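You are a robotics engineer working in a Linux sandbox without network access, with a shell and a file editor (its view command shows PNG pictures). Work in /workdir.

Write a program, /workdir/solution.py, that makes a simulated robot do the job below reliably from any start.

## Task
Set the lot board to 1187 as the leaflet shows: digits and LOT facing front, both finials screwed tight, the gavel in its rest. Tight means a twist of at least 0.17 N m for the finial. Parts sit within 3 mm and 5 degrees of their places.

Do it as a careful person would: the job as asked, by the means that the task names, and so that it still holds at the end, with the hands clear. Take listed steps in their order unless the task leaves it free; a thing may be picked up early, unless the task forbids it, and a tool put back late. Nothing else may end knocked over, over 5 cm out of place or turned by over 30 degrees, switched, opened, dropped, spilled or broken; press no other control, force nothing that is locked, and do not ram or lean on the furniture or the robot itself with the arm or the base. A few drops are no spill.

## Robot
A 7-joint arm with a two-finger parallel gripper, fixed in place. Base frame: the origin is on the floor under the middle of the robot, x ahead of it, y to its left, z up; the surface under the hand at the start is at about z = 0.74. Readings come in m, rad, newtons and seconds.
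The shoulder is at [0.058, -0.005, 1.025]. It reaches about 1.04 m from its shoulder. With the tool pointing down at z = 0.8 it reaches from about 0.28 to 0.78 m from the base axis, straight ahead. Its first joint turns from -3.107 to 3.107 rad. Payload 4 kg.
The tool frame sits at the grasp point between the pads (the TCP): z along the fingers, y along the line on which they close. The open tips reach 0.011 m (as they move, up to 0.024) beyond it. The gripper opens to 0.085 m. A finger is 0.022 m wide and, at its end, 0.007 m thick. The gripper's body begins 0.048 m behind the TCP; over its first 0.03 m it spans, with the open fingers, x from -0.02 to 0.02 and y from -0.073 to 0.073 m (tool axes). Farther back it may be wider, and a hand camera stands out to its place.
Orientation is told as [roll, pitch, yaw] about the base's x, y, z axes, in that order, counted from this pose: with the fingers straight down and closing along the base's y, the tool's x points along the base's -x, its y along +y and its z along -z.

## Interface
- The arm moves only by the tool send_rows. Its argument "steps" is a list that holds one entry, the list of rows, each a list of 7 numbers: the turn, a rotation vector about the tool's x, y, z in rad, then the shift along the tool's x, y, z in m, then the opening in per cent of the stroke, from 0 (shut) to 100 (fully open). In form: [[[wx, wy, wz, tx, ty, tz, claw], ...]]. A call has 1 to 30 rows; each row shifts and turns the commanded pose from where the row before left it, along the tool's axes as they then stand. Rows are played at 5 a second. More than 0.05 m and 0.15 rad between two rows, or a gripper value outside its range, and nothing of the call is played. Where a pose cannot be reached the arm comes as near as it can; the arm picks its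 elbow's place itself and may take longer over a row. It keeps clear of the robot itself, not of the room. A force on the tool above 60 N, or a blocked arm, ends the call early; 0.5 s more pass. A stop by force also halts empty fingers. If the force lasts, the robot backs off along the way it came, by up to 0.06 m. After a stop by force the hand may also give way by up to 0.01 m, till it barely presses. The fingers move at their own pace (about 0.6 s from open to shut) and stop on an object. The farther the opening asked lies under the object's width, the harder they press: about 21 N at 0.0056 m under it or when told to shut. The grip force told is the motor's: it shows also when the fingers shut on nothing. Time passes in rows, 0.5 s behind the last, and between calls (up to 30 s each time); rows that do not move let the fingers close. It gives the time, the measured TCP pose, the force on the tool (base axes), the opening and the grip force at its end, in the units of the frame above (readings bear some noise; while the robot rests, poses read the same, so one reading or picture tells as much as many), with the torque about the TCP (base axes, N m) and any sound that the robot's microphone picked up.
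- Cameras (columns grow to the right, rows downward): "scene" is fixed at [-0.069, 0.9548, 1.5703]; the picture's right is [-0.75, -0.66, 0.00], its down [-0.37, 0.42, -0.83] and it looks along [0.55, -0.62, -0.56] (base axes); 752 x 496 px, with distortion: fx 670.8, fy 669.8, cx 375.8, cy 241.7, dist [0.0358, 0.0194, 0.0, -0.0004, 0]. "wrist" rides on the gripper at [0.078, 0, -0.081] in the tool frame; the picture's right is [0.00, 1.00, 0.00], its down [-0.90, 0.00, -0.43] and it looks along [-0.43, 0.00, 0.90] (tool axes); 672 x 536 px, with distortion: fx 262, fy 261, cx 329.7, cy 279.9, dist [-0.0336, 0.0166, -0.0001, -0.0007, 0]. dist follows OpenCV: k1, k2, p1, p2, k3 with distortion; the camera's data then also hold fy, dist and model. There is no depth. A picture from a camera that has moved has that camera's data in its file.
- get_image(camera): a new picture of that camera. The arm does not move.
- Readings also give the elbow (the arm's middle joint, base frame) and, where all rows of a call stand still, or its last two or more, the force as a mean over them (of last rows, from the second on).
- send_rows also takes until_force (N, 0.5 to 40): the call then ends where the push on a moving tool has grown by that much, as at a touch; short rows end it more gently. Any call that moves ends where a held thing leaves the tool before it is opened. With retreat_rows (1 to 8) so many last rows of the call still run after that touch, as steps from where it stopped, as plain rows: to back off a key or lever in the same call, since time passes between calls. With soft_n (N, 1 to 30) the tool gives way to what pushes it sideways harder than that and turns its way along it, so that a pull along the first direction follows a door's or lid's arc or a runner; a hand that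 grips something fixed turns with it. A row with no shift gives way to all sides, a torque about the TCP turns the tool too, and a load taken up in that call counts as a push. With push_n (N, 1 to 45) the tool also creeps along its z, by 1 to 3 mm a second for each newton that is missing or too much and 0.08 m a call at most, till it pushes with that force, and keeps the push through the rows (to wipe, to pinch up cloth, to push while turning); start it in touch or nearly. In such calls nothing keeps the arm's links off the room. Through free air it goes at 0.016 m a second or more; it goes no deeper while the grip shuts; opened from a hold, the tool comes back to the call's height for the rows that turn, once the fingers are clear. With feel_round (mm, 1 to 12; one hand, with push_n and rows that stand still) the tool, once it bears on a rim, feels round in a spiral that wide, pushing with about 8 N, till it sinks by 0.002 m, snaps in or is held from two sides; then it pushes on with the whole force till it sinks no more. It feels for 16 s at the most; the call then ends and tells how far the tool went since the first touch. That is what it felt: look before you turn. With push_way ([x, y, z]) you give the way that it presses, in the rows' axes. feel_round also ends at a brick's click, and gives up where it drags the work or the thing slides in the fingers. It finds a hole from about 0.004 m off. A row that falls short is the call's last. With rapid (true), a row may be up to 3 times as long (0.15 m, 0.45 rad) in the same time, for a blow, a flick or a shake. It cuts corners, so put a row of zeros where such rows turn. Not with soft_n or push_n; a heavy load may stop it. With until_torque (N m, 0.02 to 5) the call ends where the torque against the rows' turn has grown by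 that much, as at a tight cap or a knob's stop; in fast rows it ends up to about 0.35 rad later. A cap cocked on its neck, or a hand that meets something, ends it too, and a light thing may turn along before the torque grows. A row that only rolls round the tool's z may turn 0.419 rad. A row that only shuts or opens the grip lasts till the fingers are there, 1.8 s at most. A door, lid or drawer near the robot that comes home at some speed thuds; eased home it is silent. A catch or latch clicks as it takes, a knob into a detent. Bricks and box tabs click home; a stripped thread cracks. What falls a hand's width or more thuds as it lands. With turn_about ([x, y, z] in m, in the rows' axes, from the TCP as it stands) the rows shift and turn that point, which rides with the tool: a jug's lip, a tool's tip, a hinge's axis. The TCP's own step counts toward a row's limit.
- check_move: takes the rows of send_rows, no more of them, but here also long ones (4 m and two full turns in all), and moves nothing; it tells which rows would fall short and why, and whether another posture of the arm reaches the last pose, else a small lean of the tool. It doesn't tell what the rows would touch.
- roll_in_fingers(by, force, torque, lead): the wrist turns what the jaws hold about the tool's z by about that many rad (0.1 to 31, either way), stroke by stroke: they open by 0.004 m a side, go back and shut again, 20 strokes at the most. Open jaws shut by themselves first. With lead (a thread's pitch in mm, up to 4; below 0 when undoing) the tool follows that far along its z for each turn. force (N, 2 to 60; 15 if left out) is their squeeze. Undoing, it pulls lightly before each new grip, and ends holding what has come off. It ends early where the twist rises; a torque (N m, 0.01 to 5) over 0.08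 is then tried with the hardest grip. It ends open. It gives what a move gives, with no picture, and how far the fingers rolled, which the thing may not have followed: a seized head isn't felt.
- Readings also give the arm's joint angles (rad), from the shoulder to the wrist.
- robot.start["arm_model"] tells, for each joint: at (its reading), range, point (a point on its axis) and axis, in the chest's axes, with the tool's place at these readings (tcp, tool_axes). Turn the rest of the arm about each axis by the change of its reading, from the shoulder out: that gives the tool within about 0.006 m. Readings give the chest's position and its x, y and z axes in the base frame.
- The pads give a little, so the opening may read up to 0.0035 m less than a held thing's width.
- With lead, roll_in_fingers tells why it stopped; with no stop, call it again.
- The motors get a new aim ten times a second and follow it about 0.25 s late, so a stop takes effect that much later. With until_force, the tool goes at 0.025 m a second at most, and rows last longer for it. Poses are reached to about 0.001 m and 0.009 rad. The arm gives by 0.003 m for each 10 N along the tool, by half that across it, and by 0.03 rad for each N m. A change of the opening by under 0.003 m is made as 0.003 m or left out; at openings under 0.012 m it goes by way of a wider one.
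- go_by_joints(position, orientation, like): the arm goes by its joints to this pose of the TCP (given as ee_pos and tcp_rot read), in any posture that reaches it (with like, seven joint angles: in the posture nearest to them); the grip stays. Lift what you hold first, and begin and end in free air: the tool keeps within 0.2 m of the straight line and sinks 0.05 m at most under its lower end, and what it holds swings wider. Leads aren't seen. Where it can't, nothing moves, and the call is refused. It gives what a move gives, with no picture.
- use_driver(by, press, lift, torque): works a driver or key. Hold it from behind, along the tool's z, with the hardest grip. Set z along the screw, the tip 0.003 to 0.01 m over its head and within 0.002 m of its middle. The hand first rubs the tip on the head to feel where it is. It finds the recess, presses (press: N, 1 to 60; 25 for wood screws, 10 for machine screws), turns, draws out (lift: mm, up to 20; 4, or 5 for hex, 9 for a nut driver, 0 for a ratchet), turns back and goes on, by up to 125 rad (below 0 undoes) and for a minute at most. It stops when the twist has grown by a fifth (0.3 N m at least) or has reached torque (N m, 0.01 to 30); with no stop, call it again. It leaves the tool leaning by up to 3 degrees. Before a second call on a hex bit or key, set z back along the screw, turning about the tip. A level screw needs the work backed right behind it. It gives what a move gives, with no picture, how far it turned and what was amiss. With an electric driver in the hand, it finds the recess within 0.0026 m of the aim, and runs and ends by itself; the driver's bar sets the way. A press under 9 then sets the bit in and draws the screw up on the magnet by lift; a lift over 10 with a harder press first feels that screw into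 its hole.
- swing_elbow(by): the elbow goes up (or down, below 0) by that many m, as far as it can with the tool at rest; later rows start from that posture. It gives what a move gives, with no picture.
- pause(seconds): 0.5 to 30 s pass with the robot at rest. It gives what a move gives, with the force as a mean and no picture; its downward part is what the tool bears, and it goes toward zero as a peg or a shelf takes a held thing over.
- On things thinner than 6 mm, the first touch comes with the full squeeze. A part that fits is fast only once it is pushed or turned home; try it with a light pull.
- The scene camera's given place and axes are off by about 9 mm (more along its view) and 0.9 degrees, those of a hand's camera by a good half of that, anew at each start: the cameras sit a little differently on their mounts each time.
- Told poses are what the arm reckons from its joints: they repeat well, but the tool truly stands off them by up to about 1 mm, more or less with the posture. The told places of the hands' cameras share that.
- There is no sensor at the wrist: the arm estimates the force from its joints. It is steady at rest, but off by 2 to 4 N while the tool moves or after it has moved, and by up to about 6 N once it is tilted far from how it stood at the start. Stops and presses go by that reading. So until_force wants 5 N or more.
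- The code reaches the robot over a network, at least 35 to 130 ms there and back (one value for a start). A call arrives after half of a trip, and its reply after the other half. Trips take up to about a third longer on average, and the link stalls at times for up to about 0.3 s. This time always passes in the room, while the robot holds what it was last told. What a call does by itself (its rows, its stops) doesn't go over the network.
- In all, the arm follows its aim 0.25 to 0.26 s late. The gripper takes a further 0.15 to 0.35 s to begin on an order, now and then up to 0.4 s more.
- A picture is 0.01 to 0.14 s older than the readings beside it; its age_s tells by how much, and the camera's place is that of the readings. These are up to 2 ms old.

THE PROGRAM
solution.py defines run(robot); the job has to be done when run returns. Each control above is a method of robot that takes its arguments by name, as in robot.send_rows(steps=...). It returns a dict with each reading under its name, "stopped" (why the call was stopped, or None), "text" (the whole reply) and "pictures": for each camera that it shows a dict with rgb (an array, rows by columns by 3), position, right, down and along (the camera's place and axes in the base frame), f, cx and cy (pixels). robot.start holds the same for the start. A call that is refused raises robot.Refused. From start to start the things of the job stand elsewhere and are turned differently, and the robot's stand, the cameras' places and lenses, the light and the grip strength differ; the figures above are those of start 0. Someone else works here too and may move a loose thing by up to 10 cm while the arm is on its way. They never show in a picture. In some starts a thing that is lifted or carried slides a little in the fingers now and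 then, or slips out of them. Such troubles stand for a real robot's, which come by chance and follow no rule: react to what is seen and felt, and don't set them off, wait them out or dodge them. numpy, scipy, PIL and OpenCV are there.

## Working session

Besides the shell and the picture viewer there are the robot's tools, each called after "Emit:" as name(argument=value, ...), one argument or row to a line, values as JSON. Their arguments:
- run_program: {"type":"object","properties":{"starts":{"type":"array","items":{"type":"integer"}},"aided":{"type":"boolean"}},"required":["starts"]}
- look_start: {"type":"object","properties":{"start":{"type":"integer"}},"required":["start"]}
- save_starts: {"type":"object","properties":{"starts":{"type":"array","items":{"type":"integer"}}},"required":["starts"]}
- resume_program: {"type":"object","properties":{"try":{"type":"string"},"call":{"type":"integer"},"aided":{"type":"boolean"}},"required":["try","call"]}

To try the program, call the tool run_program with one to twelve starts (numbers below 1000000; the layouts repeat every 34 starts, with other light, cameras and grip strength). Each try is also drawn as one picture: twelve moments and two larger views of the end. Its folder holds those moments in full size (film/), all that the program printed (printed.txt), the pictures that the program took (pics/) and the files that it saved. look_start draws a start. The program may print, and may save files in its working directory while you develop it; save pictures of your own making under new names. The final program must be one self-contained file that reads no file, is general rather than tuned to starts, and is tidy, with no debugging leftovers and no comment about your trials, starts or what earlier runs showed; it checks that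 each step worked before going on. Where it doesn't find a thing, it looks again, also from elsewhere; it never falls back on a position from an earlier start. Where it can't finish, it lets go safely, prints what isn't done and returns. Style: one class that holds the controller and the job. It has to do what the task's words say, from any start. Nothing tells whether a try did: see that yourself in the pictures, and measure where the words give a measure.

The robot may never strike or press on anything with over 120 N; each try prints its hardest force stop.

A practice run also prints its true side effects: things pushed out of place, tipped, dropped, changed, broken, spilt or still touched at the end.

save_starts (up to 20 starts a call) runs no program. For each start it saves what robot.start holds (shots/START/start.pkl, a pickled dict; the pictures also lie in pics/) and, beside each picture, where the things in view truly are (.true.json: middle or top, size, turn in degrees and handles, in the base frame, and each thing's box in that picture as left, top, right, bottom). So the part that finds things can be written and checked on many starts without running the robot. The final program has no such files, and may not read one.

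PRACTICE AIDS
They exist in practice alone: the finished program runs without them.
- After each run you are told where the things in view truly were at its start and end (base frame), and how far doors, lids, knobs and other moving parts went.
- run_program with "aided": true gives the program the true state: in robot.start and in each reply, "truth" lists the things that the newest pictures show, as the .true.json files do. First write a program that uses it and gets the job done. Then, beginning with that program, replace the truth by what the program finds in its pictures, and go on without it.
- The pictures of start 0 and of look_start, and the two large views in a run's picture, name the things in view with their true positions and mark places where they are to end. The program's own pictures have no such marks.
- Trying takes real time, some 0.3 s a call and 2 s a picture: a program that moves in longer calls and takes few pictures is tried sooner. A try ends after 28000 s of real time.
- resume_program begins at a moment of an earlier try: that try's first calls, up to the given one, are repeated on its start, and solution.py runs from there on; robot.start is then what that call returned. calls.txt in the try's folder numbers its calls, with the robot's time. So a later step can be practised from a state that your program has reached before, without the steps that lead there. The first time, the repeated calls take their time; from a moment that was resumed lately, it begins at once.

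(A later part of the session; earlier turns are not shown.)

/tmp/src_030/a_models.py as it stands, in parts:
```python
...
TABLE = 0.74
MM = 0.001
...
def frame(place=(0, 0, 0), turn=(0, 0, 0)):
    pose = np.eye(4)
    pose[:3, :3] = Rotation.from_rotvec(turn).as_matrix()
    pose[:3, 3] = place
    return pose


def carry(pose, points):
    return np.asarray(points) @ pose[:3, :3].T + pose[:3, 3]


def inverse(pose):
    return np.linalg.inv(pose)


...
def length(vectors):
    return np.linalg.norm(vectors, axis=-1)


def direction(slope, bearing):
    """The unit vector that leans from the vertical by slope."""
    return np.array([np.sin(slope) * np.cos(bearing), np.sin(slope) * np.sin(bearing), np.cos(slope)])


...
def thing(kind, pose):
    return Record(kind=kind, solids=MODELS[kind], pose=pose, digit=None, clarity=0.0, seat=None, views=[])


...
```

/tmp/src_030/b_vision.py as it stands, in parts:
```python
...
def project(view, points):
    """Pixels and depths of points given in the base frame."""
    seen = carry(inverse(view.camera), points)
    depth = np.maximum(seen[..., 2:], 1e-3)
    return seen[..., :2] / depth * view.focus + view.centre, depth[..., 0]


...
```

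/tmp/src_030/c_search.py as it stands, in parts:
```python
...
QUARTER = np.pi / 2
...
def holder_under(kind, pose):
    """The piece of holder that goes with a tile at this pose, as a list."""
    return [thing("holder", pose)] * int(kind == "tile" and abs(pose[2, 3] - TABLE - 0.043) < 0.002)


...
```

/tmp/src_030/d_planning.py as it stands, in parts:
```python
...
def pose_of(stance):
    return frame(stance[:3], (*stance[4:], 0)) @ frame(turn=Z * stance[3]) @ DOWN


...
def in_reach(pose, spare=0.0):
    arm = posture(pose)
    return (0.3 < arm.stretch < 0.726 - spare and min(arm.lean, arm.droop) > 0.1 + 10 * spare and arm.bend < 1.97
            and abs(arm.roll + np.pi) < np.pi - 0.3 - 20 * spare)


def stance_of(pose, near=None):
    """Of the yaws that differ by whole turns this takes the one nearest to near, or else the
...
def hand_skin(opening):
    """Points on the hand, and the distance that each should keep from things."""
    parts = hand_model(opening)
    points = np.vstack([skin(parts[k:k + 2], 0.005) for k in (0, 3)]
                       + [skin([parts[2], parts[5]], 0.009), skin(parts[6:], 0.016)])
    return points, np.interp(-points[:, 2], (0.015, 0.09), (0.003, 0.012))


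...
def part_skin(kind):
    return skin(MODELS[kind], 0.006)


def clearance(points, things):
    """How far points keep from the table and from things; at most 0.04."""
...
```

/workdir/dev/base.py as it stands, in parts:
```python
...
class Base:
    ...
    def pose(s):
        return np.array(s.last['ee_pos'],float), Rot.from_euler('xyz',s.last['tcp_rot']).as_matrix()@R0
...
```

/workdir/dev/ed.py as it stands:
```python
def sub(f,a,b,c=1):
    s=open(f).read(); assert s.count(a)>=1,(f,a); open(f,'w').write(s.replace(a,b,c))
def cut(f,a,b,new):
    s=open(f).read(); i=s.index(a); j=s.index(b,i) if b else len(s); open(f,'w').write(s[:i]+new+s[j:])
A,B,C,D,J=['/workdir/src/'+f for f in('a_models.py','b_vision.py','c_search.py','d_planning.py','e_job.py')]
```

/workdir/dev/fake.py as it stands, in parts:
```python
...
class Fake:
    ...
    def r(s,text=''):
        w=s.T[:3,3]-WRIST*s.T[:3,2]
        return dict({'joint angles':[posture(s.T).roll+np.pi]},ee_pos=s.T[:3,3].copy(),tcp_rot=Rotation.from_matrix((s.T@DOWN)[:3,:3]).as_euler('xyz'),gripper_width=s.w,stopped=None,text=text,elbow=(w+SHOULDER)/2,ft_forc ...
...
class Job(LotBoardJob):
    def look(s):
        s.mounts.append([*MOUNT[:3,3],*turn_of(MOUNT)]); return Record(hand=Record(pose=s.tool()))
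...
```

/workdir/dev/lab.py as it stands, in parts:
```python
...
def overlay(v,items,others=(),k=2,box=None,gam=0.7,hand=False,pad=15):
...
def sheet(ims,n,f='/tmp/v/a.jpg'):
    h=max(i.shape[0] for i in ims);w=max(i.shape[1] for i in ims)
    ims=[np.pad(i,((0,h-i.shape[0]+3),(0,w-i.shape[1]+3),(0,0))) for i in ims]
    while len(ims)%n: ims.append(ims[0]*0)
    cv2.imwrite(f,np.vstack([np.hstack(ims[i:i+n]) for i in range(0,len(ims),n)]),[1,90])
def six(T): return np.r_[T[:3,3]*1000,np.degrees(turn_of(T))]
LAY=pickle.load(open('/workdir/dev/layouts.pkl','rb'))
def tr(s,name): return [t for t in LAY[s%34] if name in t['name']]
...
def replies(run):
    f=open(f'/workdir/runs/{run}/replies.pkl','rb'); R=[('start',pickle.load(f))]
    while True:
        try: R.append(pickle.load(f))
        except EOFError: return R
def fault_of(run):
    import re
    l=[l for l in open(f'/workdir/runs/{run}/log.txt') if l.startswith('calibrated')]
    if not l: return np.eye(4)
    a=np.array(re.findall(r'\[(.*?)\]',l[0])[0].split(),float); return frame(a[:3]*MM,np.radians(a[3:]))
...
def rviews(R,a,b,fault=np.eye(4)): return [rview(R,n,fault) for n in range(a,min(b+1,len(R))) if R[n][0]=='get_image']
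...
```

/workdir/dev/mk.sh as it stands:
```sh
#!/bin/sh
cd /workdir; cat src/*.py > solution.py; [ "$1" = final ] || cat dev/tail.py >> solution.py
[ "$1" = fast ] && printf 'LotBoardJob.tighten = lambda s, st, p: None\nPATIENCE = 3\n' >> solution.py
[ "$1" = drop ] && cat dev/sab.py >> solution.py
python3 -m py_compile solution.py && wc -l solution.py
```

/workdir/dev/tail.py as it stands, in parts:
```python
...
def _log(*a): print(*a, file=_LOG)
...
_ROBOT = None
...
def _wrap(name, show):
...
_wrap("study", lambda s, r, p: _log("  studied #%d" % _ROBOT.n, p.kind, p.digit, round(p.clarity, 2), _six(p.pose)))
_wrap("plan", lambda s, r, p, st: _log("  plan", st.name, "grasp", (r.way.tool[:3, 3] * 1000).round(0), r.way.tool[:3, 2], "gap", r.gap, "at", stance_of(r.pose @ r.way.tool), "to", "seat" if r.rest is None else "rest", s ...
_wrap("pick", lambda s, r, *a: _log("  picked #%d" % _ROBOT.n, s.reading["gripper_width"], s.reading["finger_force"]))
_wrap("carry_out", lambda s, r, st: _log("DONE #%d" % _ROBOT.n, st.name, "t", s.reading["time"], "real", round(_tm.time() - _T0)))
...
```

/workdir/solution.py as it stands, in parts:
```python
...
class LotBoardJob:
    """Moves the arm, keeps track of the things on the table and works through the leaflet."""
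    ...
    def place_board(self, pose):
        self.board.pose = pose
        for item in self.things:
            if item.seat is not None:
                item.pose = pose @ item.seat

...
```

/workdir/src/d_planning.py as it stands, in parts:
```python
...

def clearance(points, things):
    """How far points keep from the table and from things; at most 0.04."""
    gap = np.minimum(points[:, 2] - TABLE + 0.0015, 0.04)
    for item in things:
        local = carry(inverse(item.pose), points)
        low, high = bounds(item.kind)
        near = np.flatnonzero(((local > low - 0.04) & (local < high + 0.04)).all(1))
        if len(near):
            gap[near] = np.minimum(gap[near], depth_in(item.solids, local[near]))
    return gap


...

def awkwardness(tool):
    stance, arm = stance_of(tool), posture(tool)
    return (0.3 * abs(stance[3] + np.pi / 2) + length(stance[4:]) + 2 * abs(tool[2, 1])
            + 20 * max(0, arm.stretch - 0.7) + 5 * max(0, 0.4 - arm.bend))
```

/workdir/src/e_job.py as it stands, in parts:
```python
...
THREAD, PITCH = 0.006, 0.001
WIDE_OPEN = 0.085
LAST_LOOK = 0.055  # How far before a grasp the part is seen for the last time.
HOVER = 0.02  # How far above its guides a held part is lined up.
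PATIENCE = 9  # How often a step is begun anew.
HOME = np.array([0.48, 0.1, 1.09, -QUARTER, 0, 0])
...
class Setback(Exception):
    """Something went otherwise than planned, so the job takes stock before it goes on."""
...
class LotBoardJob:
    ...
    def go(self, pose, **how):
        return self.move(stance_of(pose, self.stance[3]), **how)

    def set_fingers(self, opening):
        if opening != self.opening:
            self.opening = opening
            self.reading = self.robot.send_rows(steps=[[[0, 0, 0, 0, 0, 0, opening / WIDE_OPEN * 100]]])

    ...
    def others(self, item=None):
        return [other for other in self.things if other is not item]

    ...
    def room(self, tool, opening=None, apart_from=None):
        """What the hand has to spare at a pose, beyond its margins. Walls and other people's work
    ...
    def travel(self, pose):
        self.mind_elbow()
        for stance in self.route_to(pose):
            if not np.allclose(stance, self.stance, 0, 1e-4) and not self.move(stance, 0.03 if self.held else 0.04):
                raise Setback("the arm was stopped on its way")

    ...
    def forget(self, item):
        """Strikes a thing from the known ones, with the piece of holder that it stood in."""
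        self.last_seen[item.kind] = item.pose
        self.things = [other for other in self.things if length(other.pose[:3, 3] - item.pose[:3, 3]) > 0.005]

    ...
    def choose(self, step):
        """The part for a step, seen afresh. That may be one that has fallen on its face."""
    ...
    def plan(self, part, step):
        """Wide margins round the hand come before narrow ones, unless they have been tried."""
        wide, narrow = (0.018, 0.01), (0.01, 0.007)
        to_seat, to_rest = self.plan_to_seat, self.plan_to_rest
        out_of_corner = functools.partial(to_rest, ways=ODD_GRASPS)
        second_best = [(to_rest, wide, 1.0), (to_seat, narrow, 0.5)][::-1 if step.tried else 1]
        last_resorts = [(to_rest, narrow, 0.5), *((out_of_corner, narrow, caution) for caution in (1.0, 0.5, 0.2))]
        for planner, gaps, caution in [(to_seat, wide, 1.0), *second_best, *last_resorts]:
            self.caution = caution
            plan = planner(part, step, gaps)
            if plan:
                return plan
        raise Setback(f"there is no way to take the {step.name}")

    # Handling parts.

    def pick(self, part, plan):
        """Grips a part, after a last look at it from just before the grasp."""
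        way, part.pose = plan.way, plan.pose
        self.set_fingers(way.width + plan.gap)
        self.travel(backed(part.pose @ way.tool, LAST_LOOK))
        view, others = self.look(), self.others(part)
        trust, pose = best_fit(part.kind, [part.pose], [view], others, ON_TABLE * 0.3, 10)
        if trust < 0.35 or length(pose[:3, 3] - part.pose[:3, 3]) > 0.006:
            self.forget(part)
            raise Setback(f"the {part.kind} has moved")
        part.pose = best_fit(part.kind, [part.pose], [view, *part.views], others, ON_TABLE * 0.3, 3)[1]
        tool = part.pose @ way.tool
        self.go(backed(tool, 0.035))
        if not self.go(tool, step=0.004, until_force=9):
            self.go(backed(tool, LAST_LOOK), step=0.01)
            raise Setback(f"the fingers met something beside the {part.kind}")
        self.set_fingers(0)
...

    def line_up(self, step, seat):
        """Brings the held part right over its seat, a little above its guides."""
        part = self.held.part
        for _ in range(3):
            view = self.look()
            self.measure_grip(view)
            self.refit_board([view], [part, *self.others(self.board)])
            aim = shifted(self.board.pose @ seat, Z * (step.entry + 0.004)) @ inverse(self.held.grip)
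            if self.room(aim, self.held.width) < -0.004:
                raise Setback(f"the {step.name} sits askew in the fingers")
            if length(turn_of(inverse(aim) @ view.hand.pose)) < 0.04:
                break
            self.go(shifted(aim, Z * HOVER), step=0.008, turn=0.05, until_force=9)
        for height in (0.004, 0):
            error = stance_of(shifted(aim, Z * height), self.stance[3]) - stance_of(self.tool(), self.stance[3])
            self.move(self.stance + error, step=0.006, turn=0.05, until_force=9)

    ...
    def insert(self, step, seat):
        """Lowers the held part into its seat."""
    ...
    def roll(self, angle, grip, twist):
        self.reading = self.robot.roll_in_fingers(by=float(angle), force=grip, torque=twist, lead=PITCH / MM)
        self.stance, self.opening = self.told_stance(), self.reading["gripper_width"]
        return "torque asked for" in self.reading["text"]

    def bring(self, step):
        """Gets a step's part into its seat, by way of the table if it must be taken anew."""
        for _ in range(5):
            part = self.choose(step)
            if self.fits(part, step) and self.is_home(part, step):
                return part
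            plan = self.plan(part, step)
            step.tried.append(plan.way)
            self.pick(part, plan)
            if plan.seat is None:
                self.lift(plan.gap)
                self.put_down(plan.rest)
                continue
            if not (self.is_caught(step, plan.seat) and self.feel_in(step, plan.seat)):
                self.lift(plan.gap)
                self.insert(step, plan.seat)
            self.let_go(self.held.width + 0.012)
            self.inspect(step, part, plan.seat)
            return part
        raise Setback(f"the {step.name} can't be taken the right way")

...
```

```bash
cd /workdir && rm -f /tmp/v/a.jpg && cat > /tmp/q2.py <<'EOF'
import sys; sys.path.insert(0,'/workdir/dev')
from lab import *
R=replies('031_start51'); F=fault_of('031_start51')
fr=lambda a:frame(np.array(a[:3])*MM,np.radians(a[3:]))
fin=thing('finial',fr([796.5,-100.1,753.1,33.4,-128.8,-94.1])); leaf=thing('leaflet',fr([769.3,97.6,740,0,0,10.9]))
print(fin.pose, inverse(leaf.pose)@fin.pose)
ims=[]
for v in rviews(R,321,324,F)+rviews(R,344,347,F):
    p=project(v,fin.pose[:3,3])[0].astype(int)
    ims.append(overlay(v,[fin,leaf],k=4,box=(max(0,p[0]-80),max(0,p[1]-70),p[0]+80,p[1]+70)))
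sheet(ims,2)
EOF
python3 /tmp/q2.py; cat src/c_search.py
```

```text
[[-0.87 -0.15 -0.46  0.8 ]
 [-0.49  0.27  0.83 -0.1 ]
 [-0.    0.95 -0.3   0.75]
 [ 0.    0.    0.    1.  ]] [[-0.95 -0.09 -0.3  -0.01]
 [-0.31  0.29  0.91 -0.2 ]
 [-0.    0.95 -0.3   0.01]
 [ 0.    0.    0.    1.  ]]


# Searching for things.

QUARTER = np.pi / 2
ON_TABLE = np.array([0.01, 0.01, 1e-5, 1e-5, 1e-5, 0.3])
ANY_WAY = np.array([0.005, 0.005, 0.004, 0.15, 0.15, 0.2])
FLIPS = [frame(turn=np.pi * axis) for axis in (0 * X, Z, X, Y)]
ON_ITS_HEAD = 1.88 * X
CELL = 0.002

# For each kind: how many there are, their tint, and the ways in which they rest. Each way has
# a pose, two heights (mm) that cut through the part, and the number of headings to try.
STOCK = {
    "board": (1, RED, [(resting("board", 0 * X), (12, 22), 72)]),
    "leaflet": (1, WHITE, [(resting("leaflet", 0 * X), (2, 8), 36)]),
    "tile": (6, WHITE, [(resting("tile", 0 * X, 0.008), (68, 75), 36),
                        (resting("tile", 0 * X), (60, 67), 36),
                        (resting("tile", 0 * X, 0.024), (84, 91), 36),
                        (resting("tile", QUARTER * X), (36, 43), 36),
                        (resting("tile", QUARTER * X, 0.024), (60, 67), 36),
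                        (resting("tile", QUARTER * Y), (3, 9), 24),
                        (resting("tile", QUARTER * Y, 0.024), (27, 33), 24)]),
    "rail": (1, RED, [(resting("rail", 0 * X), (12, 28), 90), (resting("rail", QUARTER * Y), (10, 24), 90)]),
    "gavel": (1, WOOD, [(resting("gavel", 0.055 * X), (11, 15), 90)]),
    "finial": (2, BRASS, [(resting("finial", 0 * X), (6, 12), 1),
                          (resting("finial", QUARTER * X), (10, 14), 12),
                          (resting("finial", ON_ITS_HEAD), (9, 13), 12),
                          (resting("finial", 0 * X, 0.024), (30, 36), 1),
                          (resting("finial", QUARTER * X, 0.024), (34, 38), 12)]),
}


def grid(low, high, step):
    return np.stack(np.meshgrid(*(np.arange(a, b, step) for a, b in zip(low, high))), -1)


def at_height(flat, height):
    return np.dstack([flat, np.full(flat.shape[:2], height)])


def tint_charter(views, things, tint):
    """A function that charts how far the views agree that there is this tint at some cells and
    a height. What the known things hide or explain doesn't count."""
    layers = []
    for view in views:
        pixels = pixel_grid(view, 4)
        depth, tints, _ = cast(view, things, pixels)
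        tops = np.where(tints == NOTHING, 0, view.camera[2, 3] + depth * rays(view, pixels)[..., 2])
        tops = cv2.dilate(np.where(tints == tint, 2, tops).astype(np.float32), np.ones((3, 3)))
        layers.append((view, tops, cv2.morphologyEx(view.tints[tint], cv2.MORPH_CLOSE, np.ones((5, 5)))))

    def chart(cells, height):
        total, count = 0, 0.5
        for view, tops, filled in layers:
            pixels = project(view, at_height(cells, height))[0]
            weight = (sample(tops, pixels / 4) < height + 0.004) & within(view, pixels, 2)
            total, count = total + weight * sample(filled, pixels).astype(np.float32) / 255, count + weight
        return ((total / count) ** 2).astype(np.float32)

    return chart


def find_mat(views):
    """The near right and the far left corner of the mat, if it shows."""
    cells = grid((0.1, -0.85), (1.25, 0.95), 0.01)
    shows = tint_charter(views, [], MAT)(cells, TABLE) > 0.2
    cells = cells[shows.sum(1) > 25][:, shows.sum(0) > 25]
    return np.array([cells[0, 0], cells[-1, -1]]) if min(cells.shape[:2]) > 50 else None


def stencil(kind, pose, heights):
    """A filter that answers to the cross-section of a thing that stands at this pose."""
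    span = max(length(part.points).max() for part in MODELS[kind]) + 0.015
    steps = np.arange(-round(span / CELL), round(span / CELL) + 1) * CELL
    flat = np.stack(np.meshgrid(steps, steps), -1)
    cuts = [carry(inverse(pose), at_height(flat, height)) for height in heights]
    outside = np.max([depth_in(MODELS[kind], cut) for cut in cuts], 0)
    inner, ring = outside < 0, (outside > 0.003) & (outside < 0.011)
    if kind == "leaflet":
        inner, ring = inner & (cuts[0][..., 0] < 0.025), ring & (cuts[0][..., 0] < 0.015)
    return (inner / inner.sum() - 1.5 * ring / ring.sum()).astype(np.float32)


def on_mat(mat, low, high, border):
    """Whether boxes, given by their corners, lie on the mat and keep this far from its edges."""
    return ((low > mat[0] + border) & (high < mat[1] - border)).all(-1)


def resting_guesses(kind, chart, mat):
    """Poses at which a thing of this kind might rest in one of its usual ways, each with a score."""
    count, _, rests = STOCK[kind]
    cells = grid(*mat, CELL)
    for pose, heights, headings in rests:
        heights = TABLE + np.array(heights) * MM
        section = np.min([chart(cells, height) for height in heights], 0)
        kernel = stencil(kind, pose, heights)
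        best, heading = np.zeros_like(section), np.zeros_like(section)
        for angle in np.arange(headings) * 2 * np.pi / headings:
            spin = cv2.getRotationMatrix2D((len(kernel) // 2,) * 2, -np.degrees(angle), 1)
            score = cv2.filter2D(section, -1, cv2.warpAffine(kernel, spin, kernel.shape),
                                 borderType=cv2.BORDER_REPLICATE)
            extent = carry(frame(turn=Z * angle) @ pose, part_skin(kind))[:, :2]
            score *= on_mat(mat, cells + extent.min(0), cells + extent.max(0), -0.03)
            heading[score > best] = angle
            best = np.maximum(best, score)
        for _ in range(count + 2):
            peak = np.unravel_index(best.argmax(), best.shape)
            if best[peak] < 0.1:
                break
            yield best[peak], frame((*cells[peak], 0), Z * heading[peak]) @ pose
            best[length(cells - cells[peak]) < 0.025] = 0


def tumbled_guesses(kind, chart, mat):
    """Poses, however turned, at which a fallen part would fill a lump of its tint."""
    random, step = np.random.default_rng(0), 2 * CELL
    corner, cells = np.array([*mat[0], TABLE - step / 2]), grid(*mat, step)
    volume = np.dstack([chart(cells, corner[2] + k * step) for k in range(40)]).swapaxes(0, 1)
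    lumps = ndimage.uniform_filter(volume, 3) - ndimage.uniform_filter(volume, 17, mode="nearest")
    volume[..., 0] = -0.2
    low, high = bounds(kind)
    cloud = random.uniform(low - 0.01, high + 0.01, (4000, 3))
    outside = depth_in(MODELS[kind], cloud)
    inner, shell = cloud[outside < -0.001][:80], cloud[abs(outside - 0.007) < 0.002][:80]
    levers = np.sqrt(inner.var(0).sum() - inner.var(0))

    def filling(turns, places, points):
        cells = (turns.as_matrix() @ points.T + (places - corner)[..., None]) / step
        return ndimage.map_coordinates(volume, cells.swapaxes(0, 1), order=1, mode="nearest")

    for _ in range(5):
        peak = np.array(np.unravel_index(lumps.argmax(), lumps.shape))
        lumps[tuple(slice(max(k - 7, 0), k + 8) for k in peak)] = 0
        turns = Rotation.random(4000, random_state=random)
        places = corner + peak * step - turns.apply(random.choice(inner, len(turns)))
        for spread in np.geomspace(0.005, 0.0005, 16):
            scores = filling(turns, places, inner).mean(1) - 0.5 * filling(turns, places, shell).clip(0).mean(1)
            parents = np.argsort(-scores)[:60].repeat(10)
            noise = random.normal(0, spread, (2, len(parents), 3)) * (np.arange(len(parents)) % 10 > 0)[:, None]
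            turns, places = turns[parents] * Rotation.from_rotvec(noise[0] / levers), places[parents] + noise[1]
        if scores.max() > 0.15:
            for sunk in (-0.005, 0, 0.008, 0.016):
                yield scores.max(), frame(places[0] - Z * sunk, turns[0].as_rotvec())


def upturned(pose):
    """Of a tile just the face that is turned up; the others take on the colour of the mat."""
    axis = abs(pose[2, :3]).argmax()
    corners, side = MODELS["tile"][0].points / MM, np.sign(pose[2, axis])
    corners[:, axis] = side * np.maximum(side * corners[:, axis], corners[:, axis].max() - 0.3)
    return Record(pose=pose, solids=[solid(corners, WHITE)])


def best_fit(kind, poses, views, others, slack, reach):
    """Fits a thing from each of the poses; gives the best belief and its pose."""
    results = []
    if kind == "tile":
        faces = [upturned(pose) for pose in poses]
        for face in faces:
            fit(face, views, others, np.minimum(slack, (1, 1, 1, 0.03, 0.03, 1)), reach)
        poses = [face.pose for face in faces] + list(poses) * (slack is ANY_WAY)
    for pose in poses:
        trial = thing(kind, pose)
        fit(trial, views, others, slack, reach)
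        trust = belief(trial, views, others)
        if kind == "tile":
            trust = max(trust, (trust + 2 * belief(upturned(trial.pose), views, others)) / 3)
        elif kind == "gavel":
            trust **= 0.65  # Its wood stands out little from its own shadow.
        results.append((trust, trial.pose))
    return max(results, key=lambda result: result[0])


def refit(kind, pose, views, others):
    """Fits a part that lies roughly at this pose; it may be tilted otherwise if that fits clearly better."""
    poses = [pose]
    if kind == "finial" and pose[2, 3] < TABLE + 0.04:
        floor, centre = 0.024 * (pose[2, 3] > TABLE + 0.025), carry(pose, Z * 0.005) * (1, 1, 0)
        poses += [frame(centre) @ resting(kind, 0 * X, floor)]
        poses += [frame(centre, Z * k * np.pi / 4) @ frame(Y * 0.005) @ resting(kind, turn, floor)
                  for k in range(8) for turn in (QUARTER * X, ON_ITS_HEAD)]
    trust, pose = best_fit(kind, poses, views, others, ON_TABLE, 8)
    poses = [shifted(pose, Z * rise) for rise in (0, -0.008, 0.008)]
    if kind == "gavel":
        poses += [shifted(pose @ frame(turn=Y * roll), Z * 0.01) for roll in (-1.2, -0.6, 0.6, 1.2)]
    free_trust, free_pose = best_fit(kind, poses, views, others, ANY_WAY, 8)
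    if free_trust > trust + 0.06:
        return best_fit(kind, [free_pose], views, others, ANY_WAY, 8)
    return trust, pose


def overlaps(item, other):
    sunk = depth_in(other.solids, carry(inverse(other.pose) @ item.pose, part_skin(item.kind))) < -0.001
    return sunk.mean() > 0.3 or item.kind == other.kind and length(item.pose[:3, 3] - other.pose[:3, 3]) < 0.022


def holder_under(kind, pose):
    """The piece of holder that goes with a tile at this pose, as a list."""
    return [thing("holder", pose)] * int(kind == "tile" and abs(pose[2, 3] - TABLE - 0.043) < 0.002)


def search(kind, views, mat, things, hints=()):
    """The things of a kind that the views show and that are not yet among the known ones.
    hints are poses that are worth a try."""
    count, tint, _ = STOCK[kind]
    found, ranked = [], []
    missing = count - sum(item.kind == kind for item in things)
    passes = [(resting_guesses, ON_TABLE, 0, 0.75), (tumbled_guesses, ANY_WAY, 0.06, 0.45)]
    for guesses, slack, doubt, needed in passes if kind in GRASPS else [(resting_guesses, ON_TABLE, 0, 0.45)]:
        if missing <= 0:
            break
        known = things + found
        chart = tint_charter(views, known, tint)
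        for score, pose in [*guesses(kind, chart, mat), *((0.3, hint) for hint in hints)]:
            poses = [pose, pose @ FLIPS[1]] if kind == "board" else [pose]
            trust, pose = best_fit(kind, poses, views, known + holder_under(kind, pose), slack, 8)
            ranked.append((trust + 0.3 * score - doubt, thing(kind, pose)))
        for trust, item in sorted(ranked, key=lambda entry: -entry[0]):
            if trust > needed and missing > 0 and not any(overlaps(item, other) for other in things + found):
                found += [item, *holder_under(kind, item.pose)]
                missing -= 1
    return found


def search_near(part, views, others):
    """Poses close to a part's known one at which the views show such a part."""
    span = length(part_skin(part.kind)).max() + 0.02
    found = search(part.kind, views, part.pose[:2, 3] + [[-span], [span]], others)
    return [item.pose for item in found if item.kind == part.kind]


def face_pixels(view, item, others, pose, x, ys, zs):
    """A grid on the front face of a thing at this pose: its pixels, which of them show, and
    how squarely and closely the view sees it."""
    y, z = np.meshgrid(ys, zs)
    pixels = project(view, carry(pose, np.dstack([np.full(y.shape, x), y, z]) * MM))[0]
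    eye = carry(inverse(pose), view.camera[:3, 3]) - X * x * MM
    shows = within(view, pixels, 2) & (cast(view, [item, *others], pixels)[2] == 0)
    return pixels, shows, max(-eye[0], 0) / length(eye) ** 3 * (shows.mean() > 0.5)


def match_glyphs(item, views, others, pose, x, candidates, pitch):
    """How well the views bear out each glyph on the front face of a thing at this pose."""
    scores, total = dict.fromkeys(candidates, 0.0), 1.0
    downs, acrosses = (pitch * ((count - 1) / 2 - np.arange(count)) for count in [*candidates.values()][0].shape)
    for view in views:
        pixels, shows, weight = face_pixels(view, item, others, pose, x, acrosses, downs + 1.5)
        if weight > 0:
            seen = cv2.GaussianBlur(sample(view.rgb, pixels).mean(-1), (0, 0), 0.5)[shows]
            seen, total = seen - seen.mean(), total + weight
            for name, glyph in candidates.items():
                glyph = cv2.GaussianBlur(glyph, (0, 0), 0.6)[shows]
                glyph = glyph - glyph.mean()
                scores[name] += weight * seen @ glyph / length(glyph) / np.hypot(length(seen), 60)
    return {name: score / total for name, score in scores.items()}


def read_tile(tile, views, others):
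    """Names a tile by its digit, and turns its frame so that the digit is upright in front."""
    readings = [(score + 0.05 * (tile.pose @ flip)[2, 2], digit, flip) for flip in FLIPS
                for digit, score in match_glyphs(tile, views, others, tile.pose @ flip, -5, DIGITS, 3).items()]
    tile.clarity, digit, flip = max(readings, key=lambda reading: reading[0])
    tile.digit = digit if tile.clarity > 0.45 else None
    if tile.digit:
        tile.pose = tile.pose @ flip


def read_rail(rail, views, others):
    """Turns the rail's frame so that the brass plate is in front, with its letters upright."""
    shares = []
    for flip in FLIPS[:2]:
        brass, total = 0.5, 1.0
        for view in views:
            pixels, shows, weight = face_pixels(view, rail, others, rail.pose @ flip, -13,
                                                np.linspace(-46, 46, 24), np.linspace(-8, 8, 5))
            if weight > 0:
                brass += weight * (1 - sample(view.tints[RED], pixels)[shows].mean() / 255)
                total += weight
        shares.append(brass / total)
    rail.clarity = abs(shares[0] - shares[1])
    readings = []
    for pose in rail.pose @ FLIPS[np.argmax(shares)] @ [FLIPS[0], FLIPS[2]]:
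        scores = [match_glyphs(rail, views, others, pose @ frame((0, y * MM, z * MM)), -13, HEADING, 1.5)["LOT"]
                  for y in range(-3, 4) for z in (-2.5, -1.5, -0.5)]
        readings.append((max(0.5, *scores) + 0.02 * pose[2, 2], pose))
    rail.pose = max(readings, key=lambda reading: reading[0])[1]
```

View /tmp/v/a.jpg

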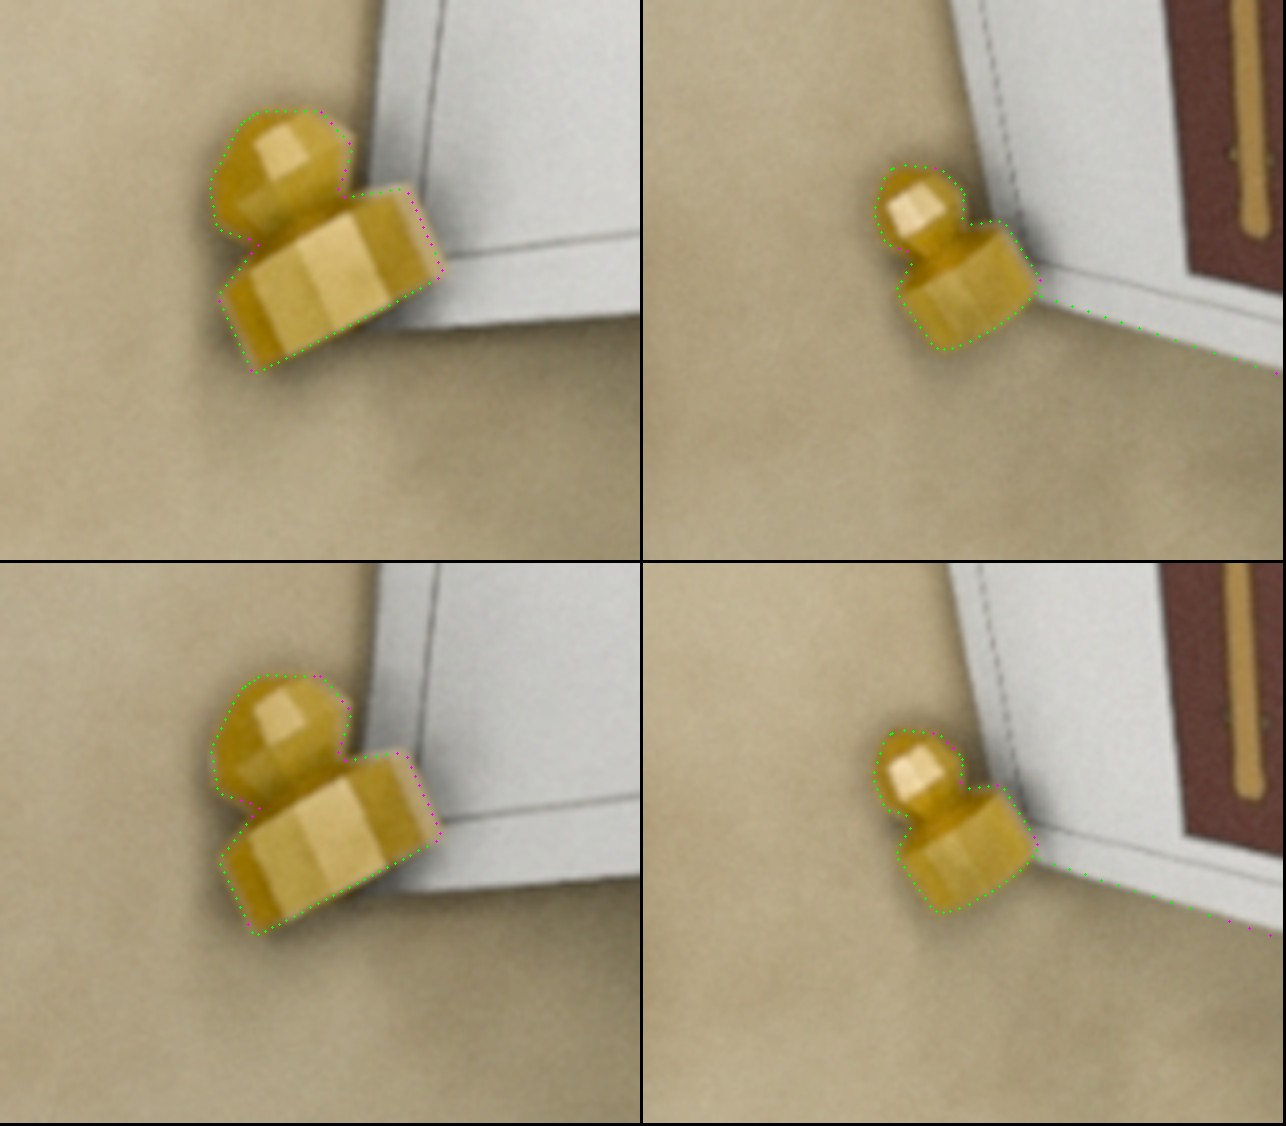

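```bash
cd /workdir && cat dev/t_fall2.py; cat dev/sab.py
```

```text
"""full fake handling of random falls, with travel"""
import sys; sys.path.insert(0,'/workdir/dev')
from t_fall import *
class Job2(Job):
    def put_down(s,rest):
        p=s.held.part; super().put_down(rest)
        if not(p.kind=='finial' and rest[2,2]>.8) and abs(rest[2,:3]).max()<.995:
            p.pose=settle(p.kind,rest,[],np.random.default_rng(0))
            if p.kind=='gavel' and abs(rest[2,0])<.85:
                y=rest[:3,1]; p.pose=frame(rest[:3,3]*(1,1,0),Z*(np.arctan2(y[1],y[0])-QUARTER))@resting('gavel',.055*X)
        s.notes.append('(%d)'%np.degrees(length(attitude(rest))))
S.best_fit=lambda kind,poses,*a: (.9,poses[0]); S.fit=lambda *a,**k: np.eye(4); S.belief=lambda *a:.9; S.print=lambda *a:None; S.read_rail=lambda *a:None
seed,n=int(sys.argv[1]),int(sys.argv[2]); ks=list(map(int,sys.argv[3].split(',')))
for i in range(seed,seed+n):
    rng=np.random.default_rng(i); s=rng.integers(34); k=rng.choice(ks); r=scene_for(s,k)
    if not r: continue
    J0,p=r; J=Job2(Fake()); J.notes=[]; J.board,J.things,J.mat=J0.board,J0.things,J0.mat; J.look()
    def detour_(*a):
        t=time.time(); w=detour(*a); J.notes.append('DETOUR(%s,%.1fs)'%(w and len(w),time.time()-t)); return w
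    S.detour=detour_
    a=p.pose[:3,3]; b=(J.board.pose@J.steps[k].seat)[:3,3]; at=a+(b-a)*rng.uniform(0,1)+rng.normal(0,.03 if p.kind!='rail' else .015,3)
    if p.kind=='finial' and rng.random()<.5: at=at+rng.normal(0,.12,3)
    turns={'tile':[QUARTER*Y,-QUARTER*Y,QUARTER*Y,-QUARTER*Y,QUARTER*X],'rail':[0*X,QUARTER*Y,-QUARTER*Y,np.pi*Y],'gavel':[0*X,QUARTER*Y,-QUARTER*Y],'finial':[QUARTER*X,ON_ITS_HEAD]}[p.kind]
    yaw=rng.uniform(0,6.28) if p.kind in('tile','finial') else rng.normal(0,.4)+np.pi*rng.integers(2)
    turn=turns[rng.integers(len(turns))]; T=frame(at,Z*yaw)@frame(turn=turn)
    if p.kind=='gavel' and turn.any():
        T=frame(at*(1,1,0),Z*yaw)@resting('gavel',turn_of(frame(turn=.135*X)@frame(turn=turn)))
        if clearance(carry(T,part_skin('gavel')),J.others(p)).min()<-1e-4: continue
        p.pose=T
    else: p.pose=settle(p.kind,T,J.others(p),rng)
    start=six(p.pose).round(0); tilt=np.degrees(length(attitude(p.pose))); t=time.time()
    J.go_home(); J.choose=lambda st:(J.study(p) if 0 else J.look_around(p,2),p)[1]
    ok=J.attempt(J.bring,J.steps[k])
    print('ok ' if ok else 'BAD',i,s,k,p.kind,start[:3],'rel',(start[:2]-J.board.pose[:2,3]*1000).round(0),'tilt %d'%tilt,' '.join(J.notes),'%.0fs'%(time.time()-t),flush=True)


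# Practice only: lets go of a carried part once, to exercise the recovery.
_SAB = np.random.default_rng(int(abs(hash(_T0)) % 1e6))
_LEFT = {"tile": 1, "rail": 1, "finial": 1, "gavel": 1}
_plain_move = LotBoardJob.move
def _sab_move(self, goal, step=0.04, turn=0.12, **stops):
    if self.held and not stops and _LEFT[self.held.part.kind] and length(goal[:3] - self.stance[:3]) > 0.02 \
            and _SAB.random() < (0.15 if self.held.part.kind == "tile" else 0.55):
        _LEFT[self.held.part.kind] -= 1
        _plain_move(self, self.stance + _SAB.random() * (goal - self.stance), step=step, turn=turn)
        _log("TESTDROP #%d" % _ROBOT.n, self.held.part.kind, _six(self.tool() @ self.held.grip))
        self.set_fingers(self.held.width + 0.008); self.set_fingers(0)
    return _plain_move(self, goal, step=step, turn=turn, **stops)
LotBoardJob.move = _sab_move
LotBoardJob.tighten = lambda s, st, p: None
```

```bash
cd /workdir && cat > /tmp/e3.py <<'EOF'
import sys; sys.path.insert(0,'/workdir/dev')
from ed import *
sub(D,'''def clearance(points, things):
    """How far points keep from the table and from things; at most 0.04."""
    gap = np.minimum(points[:, 2] - TABLE + 0.0015, 0.04)''','''def clearance(points, things, floor=TABLE):
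    """How far points keep from the table and from things; at most 0.04."""
    gap = np.minimum(points[:, 2] - floor + 0.0015, 0.04)''')
sub(D,'''def awkwardness(tool):''','''def summit(points):
    """The middle of the highest points."""
    return points[points[:, 2] > points[:, 2].max() - 0.002].mean(0)


def awkwardness(tool):''')
sub(J,'''PATIENCE = 9 ''','''DRAG = 0.035  # How far a part that can't be gripped is drawn aside.
PATIENCE = 14 ''')
sub(J,'''            if plan:
                return plan
        raise Setback(f"there is no way to take the {step.name}")
''','''            if plan:
                return plan
        return None

    def plan_drag(self, part, turn):
        """A pose with the shut fingertips on top of a part, and a stroke that draws it into the open.
        The best strokes take turns."""
        def crowding(stroke):
            space = np.mean([clearance(points + stroke * share, self.others(part), 0) for share in (0.3, 1)])
            return 0.2 * length((summit(points) + stroke)[:2] - (0.5, 0)) - space

        points, tools, headings = carry(part.pose, part_skin(part.kind)), [], np.arange(12) * np.pi / 6
        for yaw, lean, heading in itertools.product(headings, (0.001, 0.25, 0.5, 0.75), headings):
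            tool = pose_of(np.r_[0, 0, 0, yaw, lean * direction(QUARTER, heading)[:2]])
            tools.append(shifted(tool, summit(points) + summit(-carry(tool, hand_skin(SHUT)[0]))))
        strokes = sorted((DRAG * direction(QUARTER, heading) for heading in headings), key=crowding)[:3]
        for stroke, tool in itertools.product(np.roll(strokes, -turn, 0), sorted(tools, key=awkwardness)):
            if all(in_reach(pose, 0.003) and self.room(pose, SHUT, part) >= 0
                   for pose in (shifted(tool, by) for by in (Z * 0.03, 0 * Z, stroke / 2, stroke - Z * 0.005))):
                return tool, stroke
        raise Setback(f"there is no way to get at the {part.kind}")
''')
sub(J,'WIDE_OPEN = 0.085','WIDE_OPEN, SHUT = 0.085, 0.001')
sub(J,'''    def line_up(self, step, seat):''','''    def drag(self, part, turn):
        """Draws a part that lies too close to something into the open, by a light press on its top."""
        tool, stroke = self.plan_drag(part, turn)
        self.set_fingers(0)
        self.travel(shifted(tool, Z * 0.02))
        self.forget(part)
        self.go(shifted(tool, -Z * 0.003), step=0.002, until_force=5)
        self.go(shifted(self.tool(), stroke), step=0.004, push_n=6, push_way=(-tool[2, :3]).tolist(), soft_n=10)
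        self.go(shifted(self.tool(), Z * 0.04), step=0.008, until_force=15)

    def line_up(self, step, seat):''')
sub(J,'''            plan = self.plan(part, step)
            step.tried''','''            plan = self.plan(part, step)
            if plan is None:
                if not holder_under(part.kind, part.pose):
                    self.drag(part, len(step.tried))
                step.tried.append(None)
                raise Setback(f"the {step.name} lay where it couldn't be gripped")
            step.tried''')
sub(J,'''        for _ in range(5):
            part = self.choose(step)''','''        for _ in range(8):
            part = self.choose(step)''')
sub('/workdir/dev/tail.py','''lambda s, r, p, st: _log("  plan",''','''lambda s, r, p, st: r and _log("  plan",''')
sub('/workdir/dev/tail.py','''_wrap("pick",''','''_wrap("plan_drag", lambda s, r, p, t: _log("  DRAG #%d" % _ROBOT.n, p.kind, stance_of(r[0]), r[1] * 1000))
_wrap("pick",''')
EOF
python3 /tmp/e3.py && dev/mk.sh fast && cat > /tmp/q6.py <<'EOF'
import sys; sys.path.insert(0,'/workdir/dev')
from fake import *
fr=lambda a:frame(np.array(a[:3])*MM,np.radians(a[3:]))
J=Job(Fake()); J.notes=[]; J.look()
fin=thing('finial',fr([796.5,-100.1,753.1,33.4,-128.8,-94.1])); leaf=thing('leaflet',fr([769.3,97.6,740,0,0,10.9])); J.board=thing('board',fr([580,50,740,0,0,0]))
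J.things=[fin,leaf,J.board]; J.mat=np.array([[.25,-.55],[1.01,.625]]); J.caution=0.2
for k in range(3):
    t=time.time(); T,s=J.plan_drag(fin,k); print(stance_of(T),s*1000,time.time()-t)
EOF
python3 /tmp/q6.py; sed -n 322,326p runs/031_start51/calls.txt
```

```text
1775 solution.py
[ 0.8  -0.1   0.79 -1.05 -0.22 -0.12] [-35.   0.   0.] 0.16109967231750488
[ 0.8  -0.1   0.79 -1.05 -0.22 -0.12] [-30.31  17.5    0.  ] 0.11840391159057617
[ 0.8  -0.1   0.79 -1.05 -0.22 -0.12] [-30.31 -17.5    0.  ] 0.10884666442871094
322 681.7 s get_image
323 683.7 s send_rows
324 683.8 s get_image
325 690.7 s send_rows
326 690.7 s get_image
```

```bash
cd /workdir && echo "PATIENCE = 6" >> solution.py
```

```text
(no output)
```

Emit:
resume_program(
  try="031_start51",
  call=324,
  aided=true,
)

```text
start 51: the program ran to its end; ended at 1031 s after 153 calls; force stops 0; side effects: none; picture: runs/032_start51/film.png
truly, at the start (base frame, m): number one tile middle [0.442, 0.285, 0.783], turned -83.0 degrees; number one tile middle [0.549, 0.28, 0.783], turned -103.0 degrees; number eight tile middle [0.576, 0.401, 0.783], turned -103.0 degrees; number seven tile middle [0.434, 0.346, 0.783], turned -83.0 degrees; header rail middle [0.621, -0.295, 0.755], turned -91.0 degrees; gavel middle [0.418, -0.172, 0.753], turned -75.0 degrees; finial middle [0.807, -0.143, 0.756], turned -103.0 degrees; finial middle [0.707, -0.212, 0.752], turned -121.0 degrees; number four tile middle [0.45, 0.223, 0.783], turned -83.0 degrees; lot board middle [0.58, 0.05, 0.808], turned -90.0 degrees; tile holder middle [0.442, 0.285, 0.751], turned -83.0 degrees; number three tile middle [0.563, 0.34, 0.783], turned -103.0 degrees; tile holder middle [0.563, 0.34,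 0.751], turned -103.0 degrees
truly, at the end (base frame, m): number one tile middle [0.62, 0.128, 0.799], turned -90.0 degrees; number one tile middle [0.62, 0.077, 0.799], turned -89.0 degrees; number eight tile middle [0.62, 0.025, 0.799], turned -90.0 degrees; number seven tile middle [0.62, -0.028, 0.799], turned -90.0 degrees; header rail middle [0.62, 0.05, 0.85], turned -90.0 degrees; gavel middle [0.418, -0.172, 0.753], turned -75.0 degrees; finial middle [0.792, -0.093, 0.75], turned 40.0 degrees; finial middle [0.62, 0.172, 0.881], turned -176.0 degrees; number four tile middle [0.45, 0.223, 0.783], turned -83.0 degrees; lot board middle [0.58, 0.05, 0.808], turned -90.0 degrees; tile holder middle [0.442, 0.285, 0.751], turned -83.0 degrees; number three tile middle [0.562, 0.34, 0.783], turned -102.0 degrees; tile holder middle [0.562, 0.34, 0.751], turned -102.0 degrees
Setback: the tile 1 of 1187 is not to be seen.
Setback: the tile is not where it was.
Setback: the tile is not where it was.
Setback: the tile is not where it was.
Setback: the tile is not where it was.
Setback: the tile 1 of 1187 is not to be seen.
Not done: tile 1 of 1187.
Not done: tile 2 of 1187.
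Not done: tile 3 of 1187.
Not done: tile 4 of 1187.
Not done: header rail.
Not done: left finial.
Not done: right finial.
Not done: gavel.
```

```bash
cd /workdir && cat > dev/skip.py <<'EOF'

# Practice only: the first _SKIP steps count as done.
_plain_cal = LotBoardJob.calibrate
def _cal(self, views):
    for st in self.steps[:_SKIP]:
        t = thing(st.kind, None); t.seat = st.seat; t.digit = st.digit; st.done = True; self.things.append(t)
    self.place_board(self.board.pose); _plain_cal(self, views); self.place_board(self.board.pose)
LotBoardJob.calibrate = _cal
EOF
dev/mk.sh fast; cat dev/skip.py >> solution.py; printf '_SKIP = 6\nPATIENCE = 5\n' >> solution.py
```

```text
1775 solution.py
```

Emit:
resume_program(
  try="031_start51",
  call=324,
  aided=true,
)

```text
start 51: the program ran to its end; ended at 976 s after 172 calls; force stops 0; side effects: none; picture: runs/033_start51/film.png
truly, at the start (base frame, m): number one tile middle [0.442, 0.285, 0.783], turned -83.0 degrees; number one tile middle [0.549, 0.28, 0.783], turned -103.0 degrees; number eight tile middle [0.576, 0.401, 0.783], turned -103.0 degrees; number seven tile middle [0.434, 0.346, 0.783], turned -83.0 degrees; header rail middle [0.621, -0.295, 0.755], turned -91.0 degrees; gavel middle [0.418, -0.172, 0.753], turned -75.0 degrees; finial middle [0.807, -0.143, 0.756], turned -103.0 degrees; finial middle [0.707, -0.212, 0.752], turned -121.0 degrees; number four tile middle [0.45, 0.223, 0.783], turned -83.0 degrees; lot board middle [0.58, 0.05, 0.808], turned -90.0 degrees; tile holder middle [0.442, 0.285, 0.751], turned -83.0 degrees; number three tile middle [0.563, 0.34, 0.783], turned -103.0 degrees; tile holder middle [0.563, 0.34, 0.751], turned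 -103.0 degrees
truly, at the end (base frame, m): number one tile middle [0.62, 0.128, 0.799], turned -90.0 degrees; number one tile middle [0.62, 0.077, 0.799], turned -90.0 degrees; number eight tile middle [0.62, 0.025, 0.799], turned -90.0 degrees; number seven tile middle [0.62, -0.028, 0.799], turned -90.0 degrees; header rail middle [0.62, 0.05, 0.85], turned -90.0 degrees; gavel middle [0.552, 0.045, 0.781], turned -90.0 degrees; finial middle [0.62, -0.072, 0.887], turned 70.0 degrees; finial middle [0.62, 0.172, 0.881], turned -176.0 degrees; number four tile middle [0.45, 0.223, 0.783], turned -83.0 degrees; lot board middle [0.58, 0.05, 0.808], turned -90.0 degrees; tile holder middle [0.442, 0.285, 0.751], turned -83.0 degrees; number three tile middle [0.562, 0.34, 0.783], turned -102.0 degrees; tile holder middle [0.562, 0.34, 0.751], turned -102.0 degrees
Setback: the right finial lay where it couldn't be gripped.
Setback: the part slipped out of the fingers.
Done: right finial.
Done: gavel.
```

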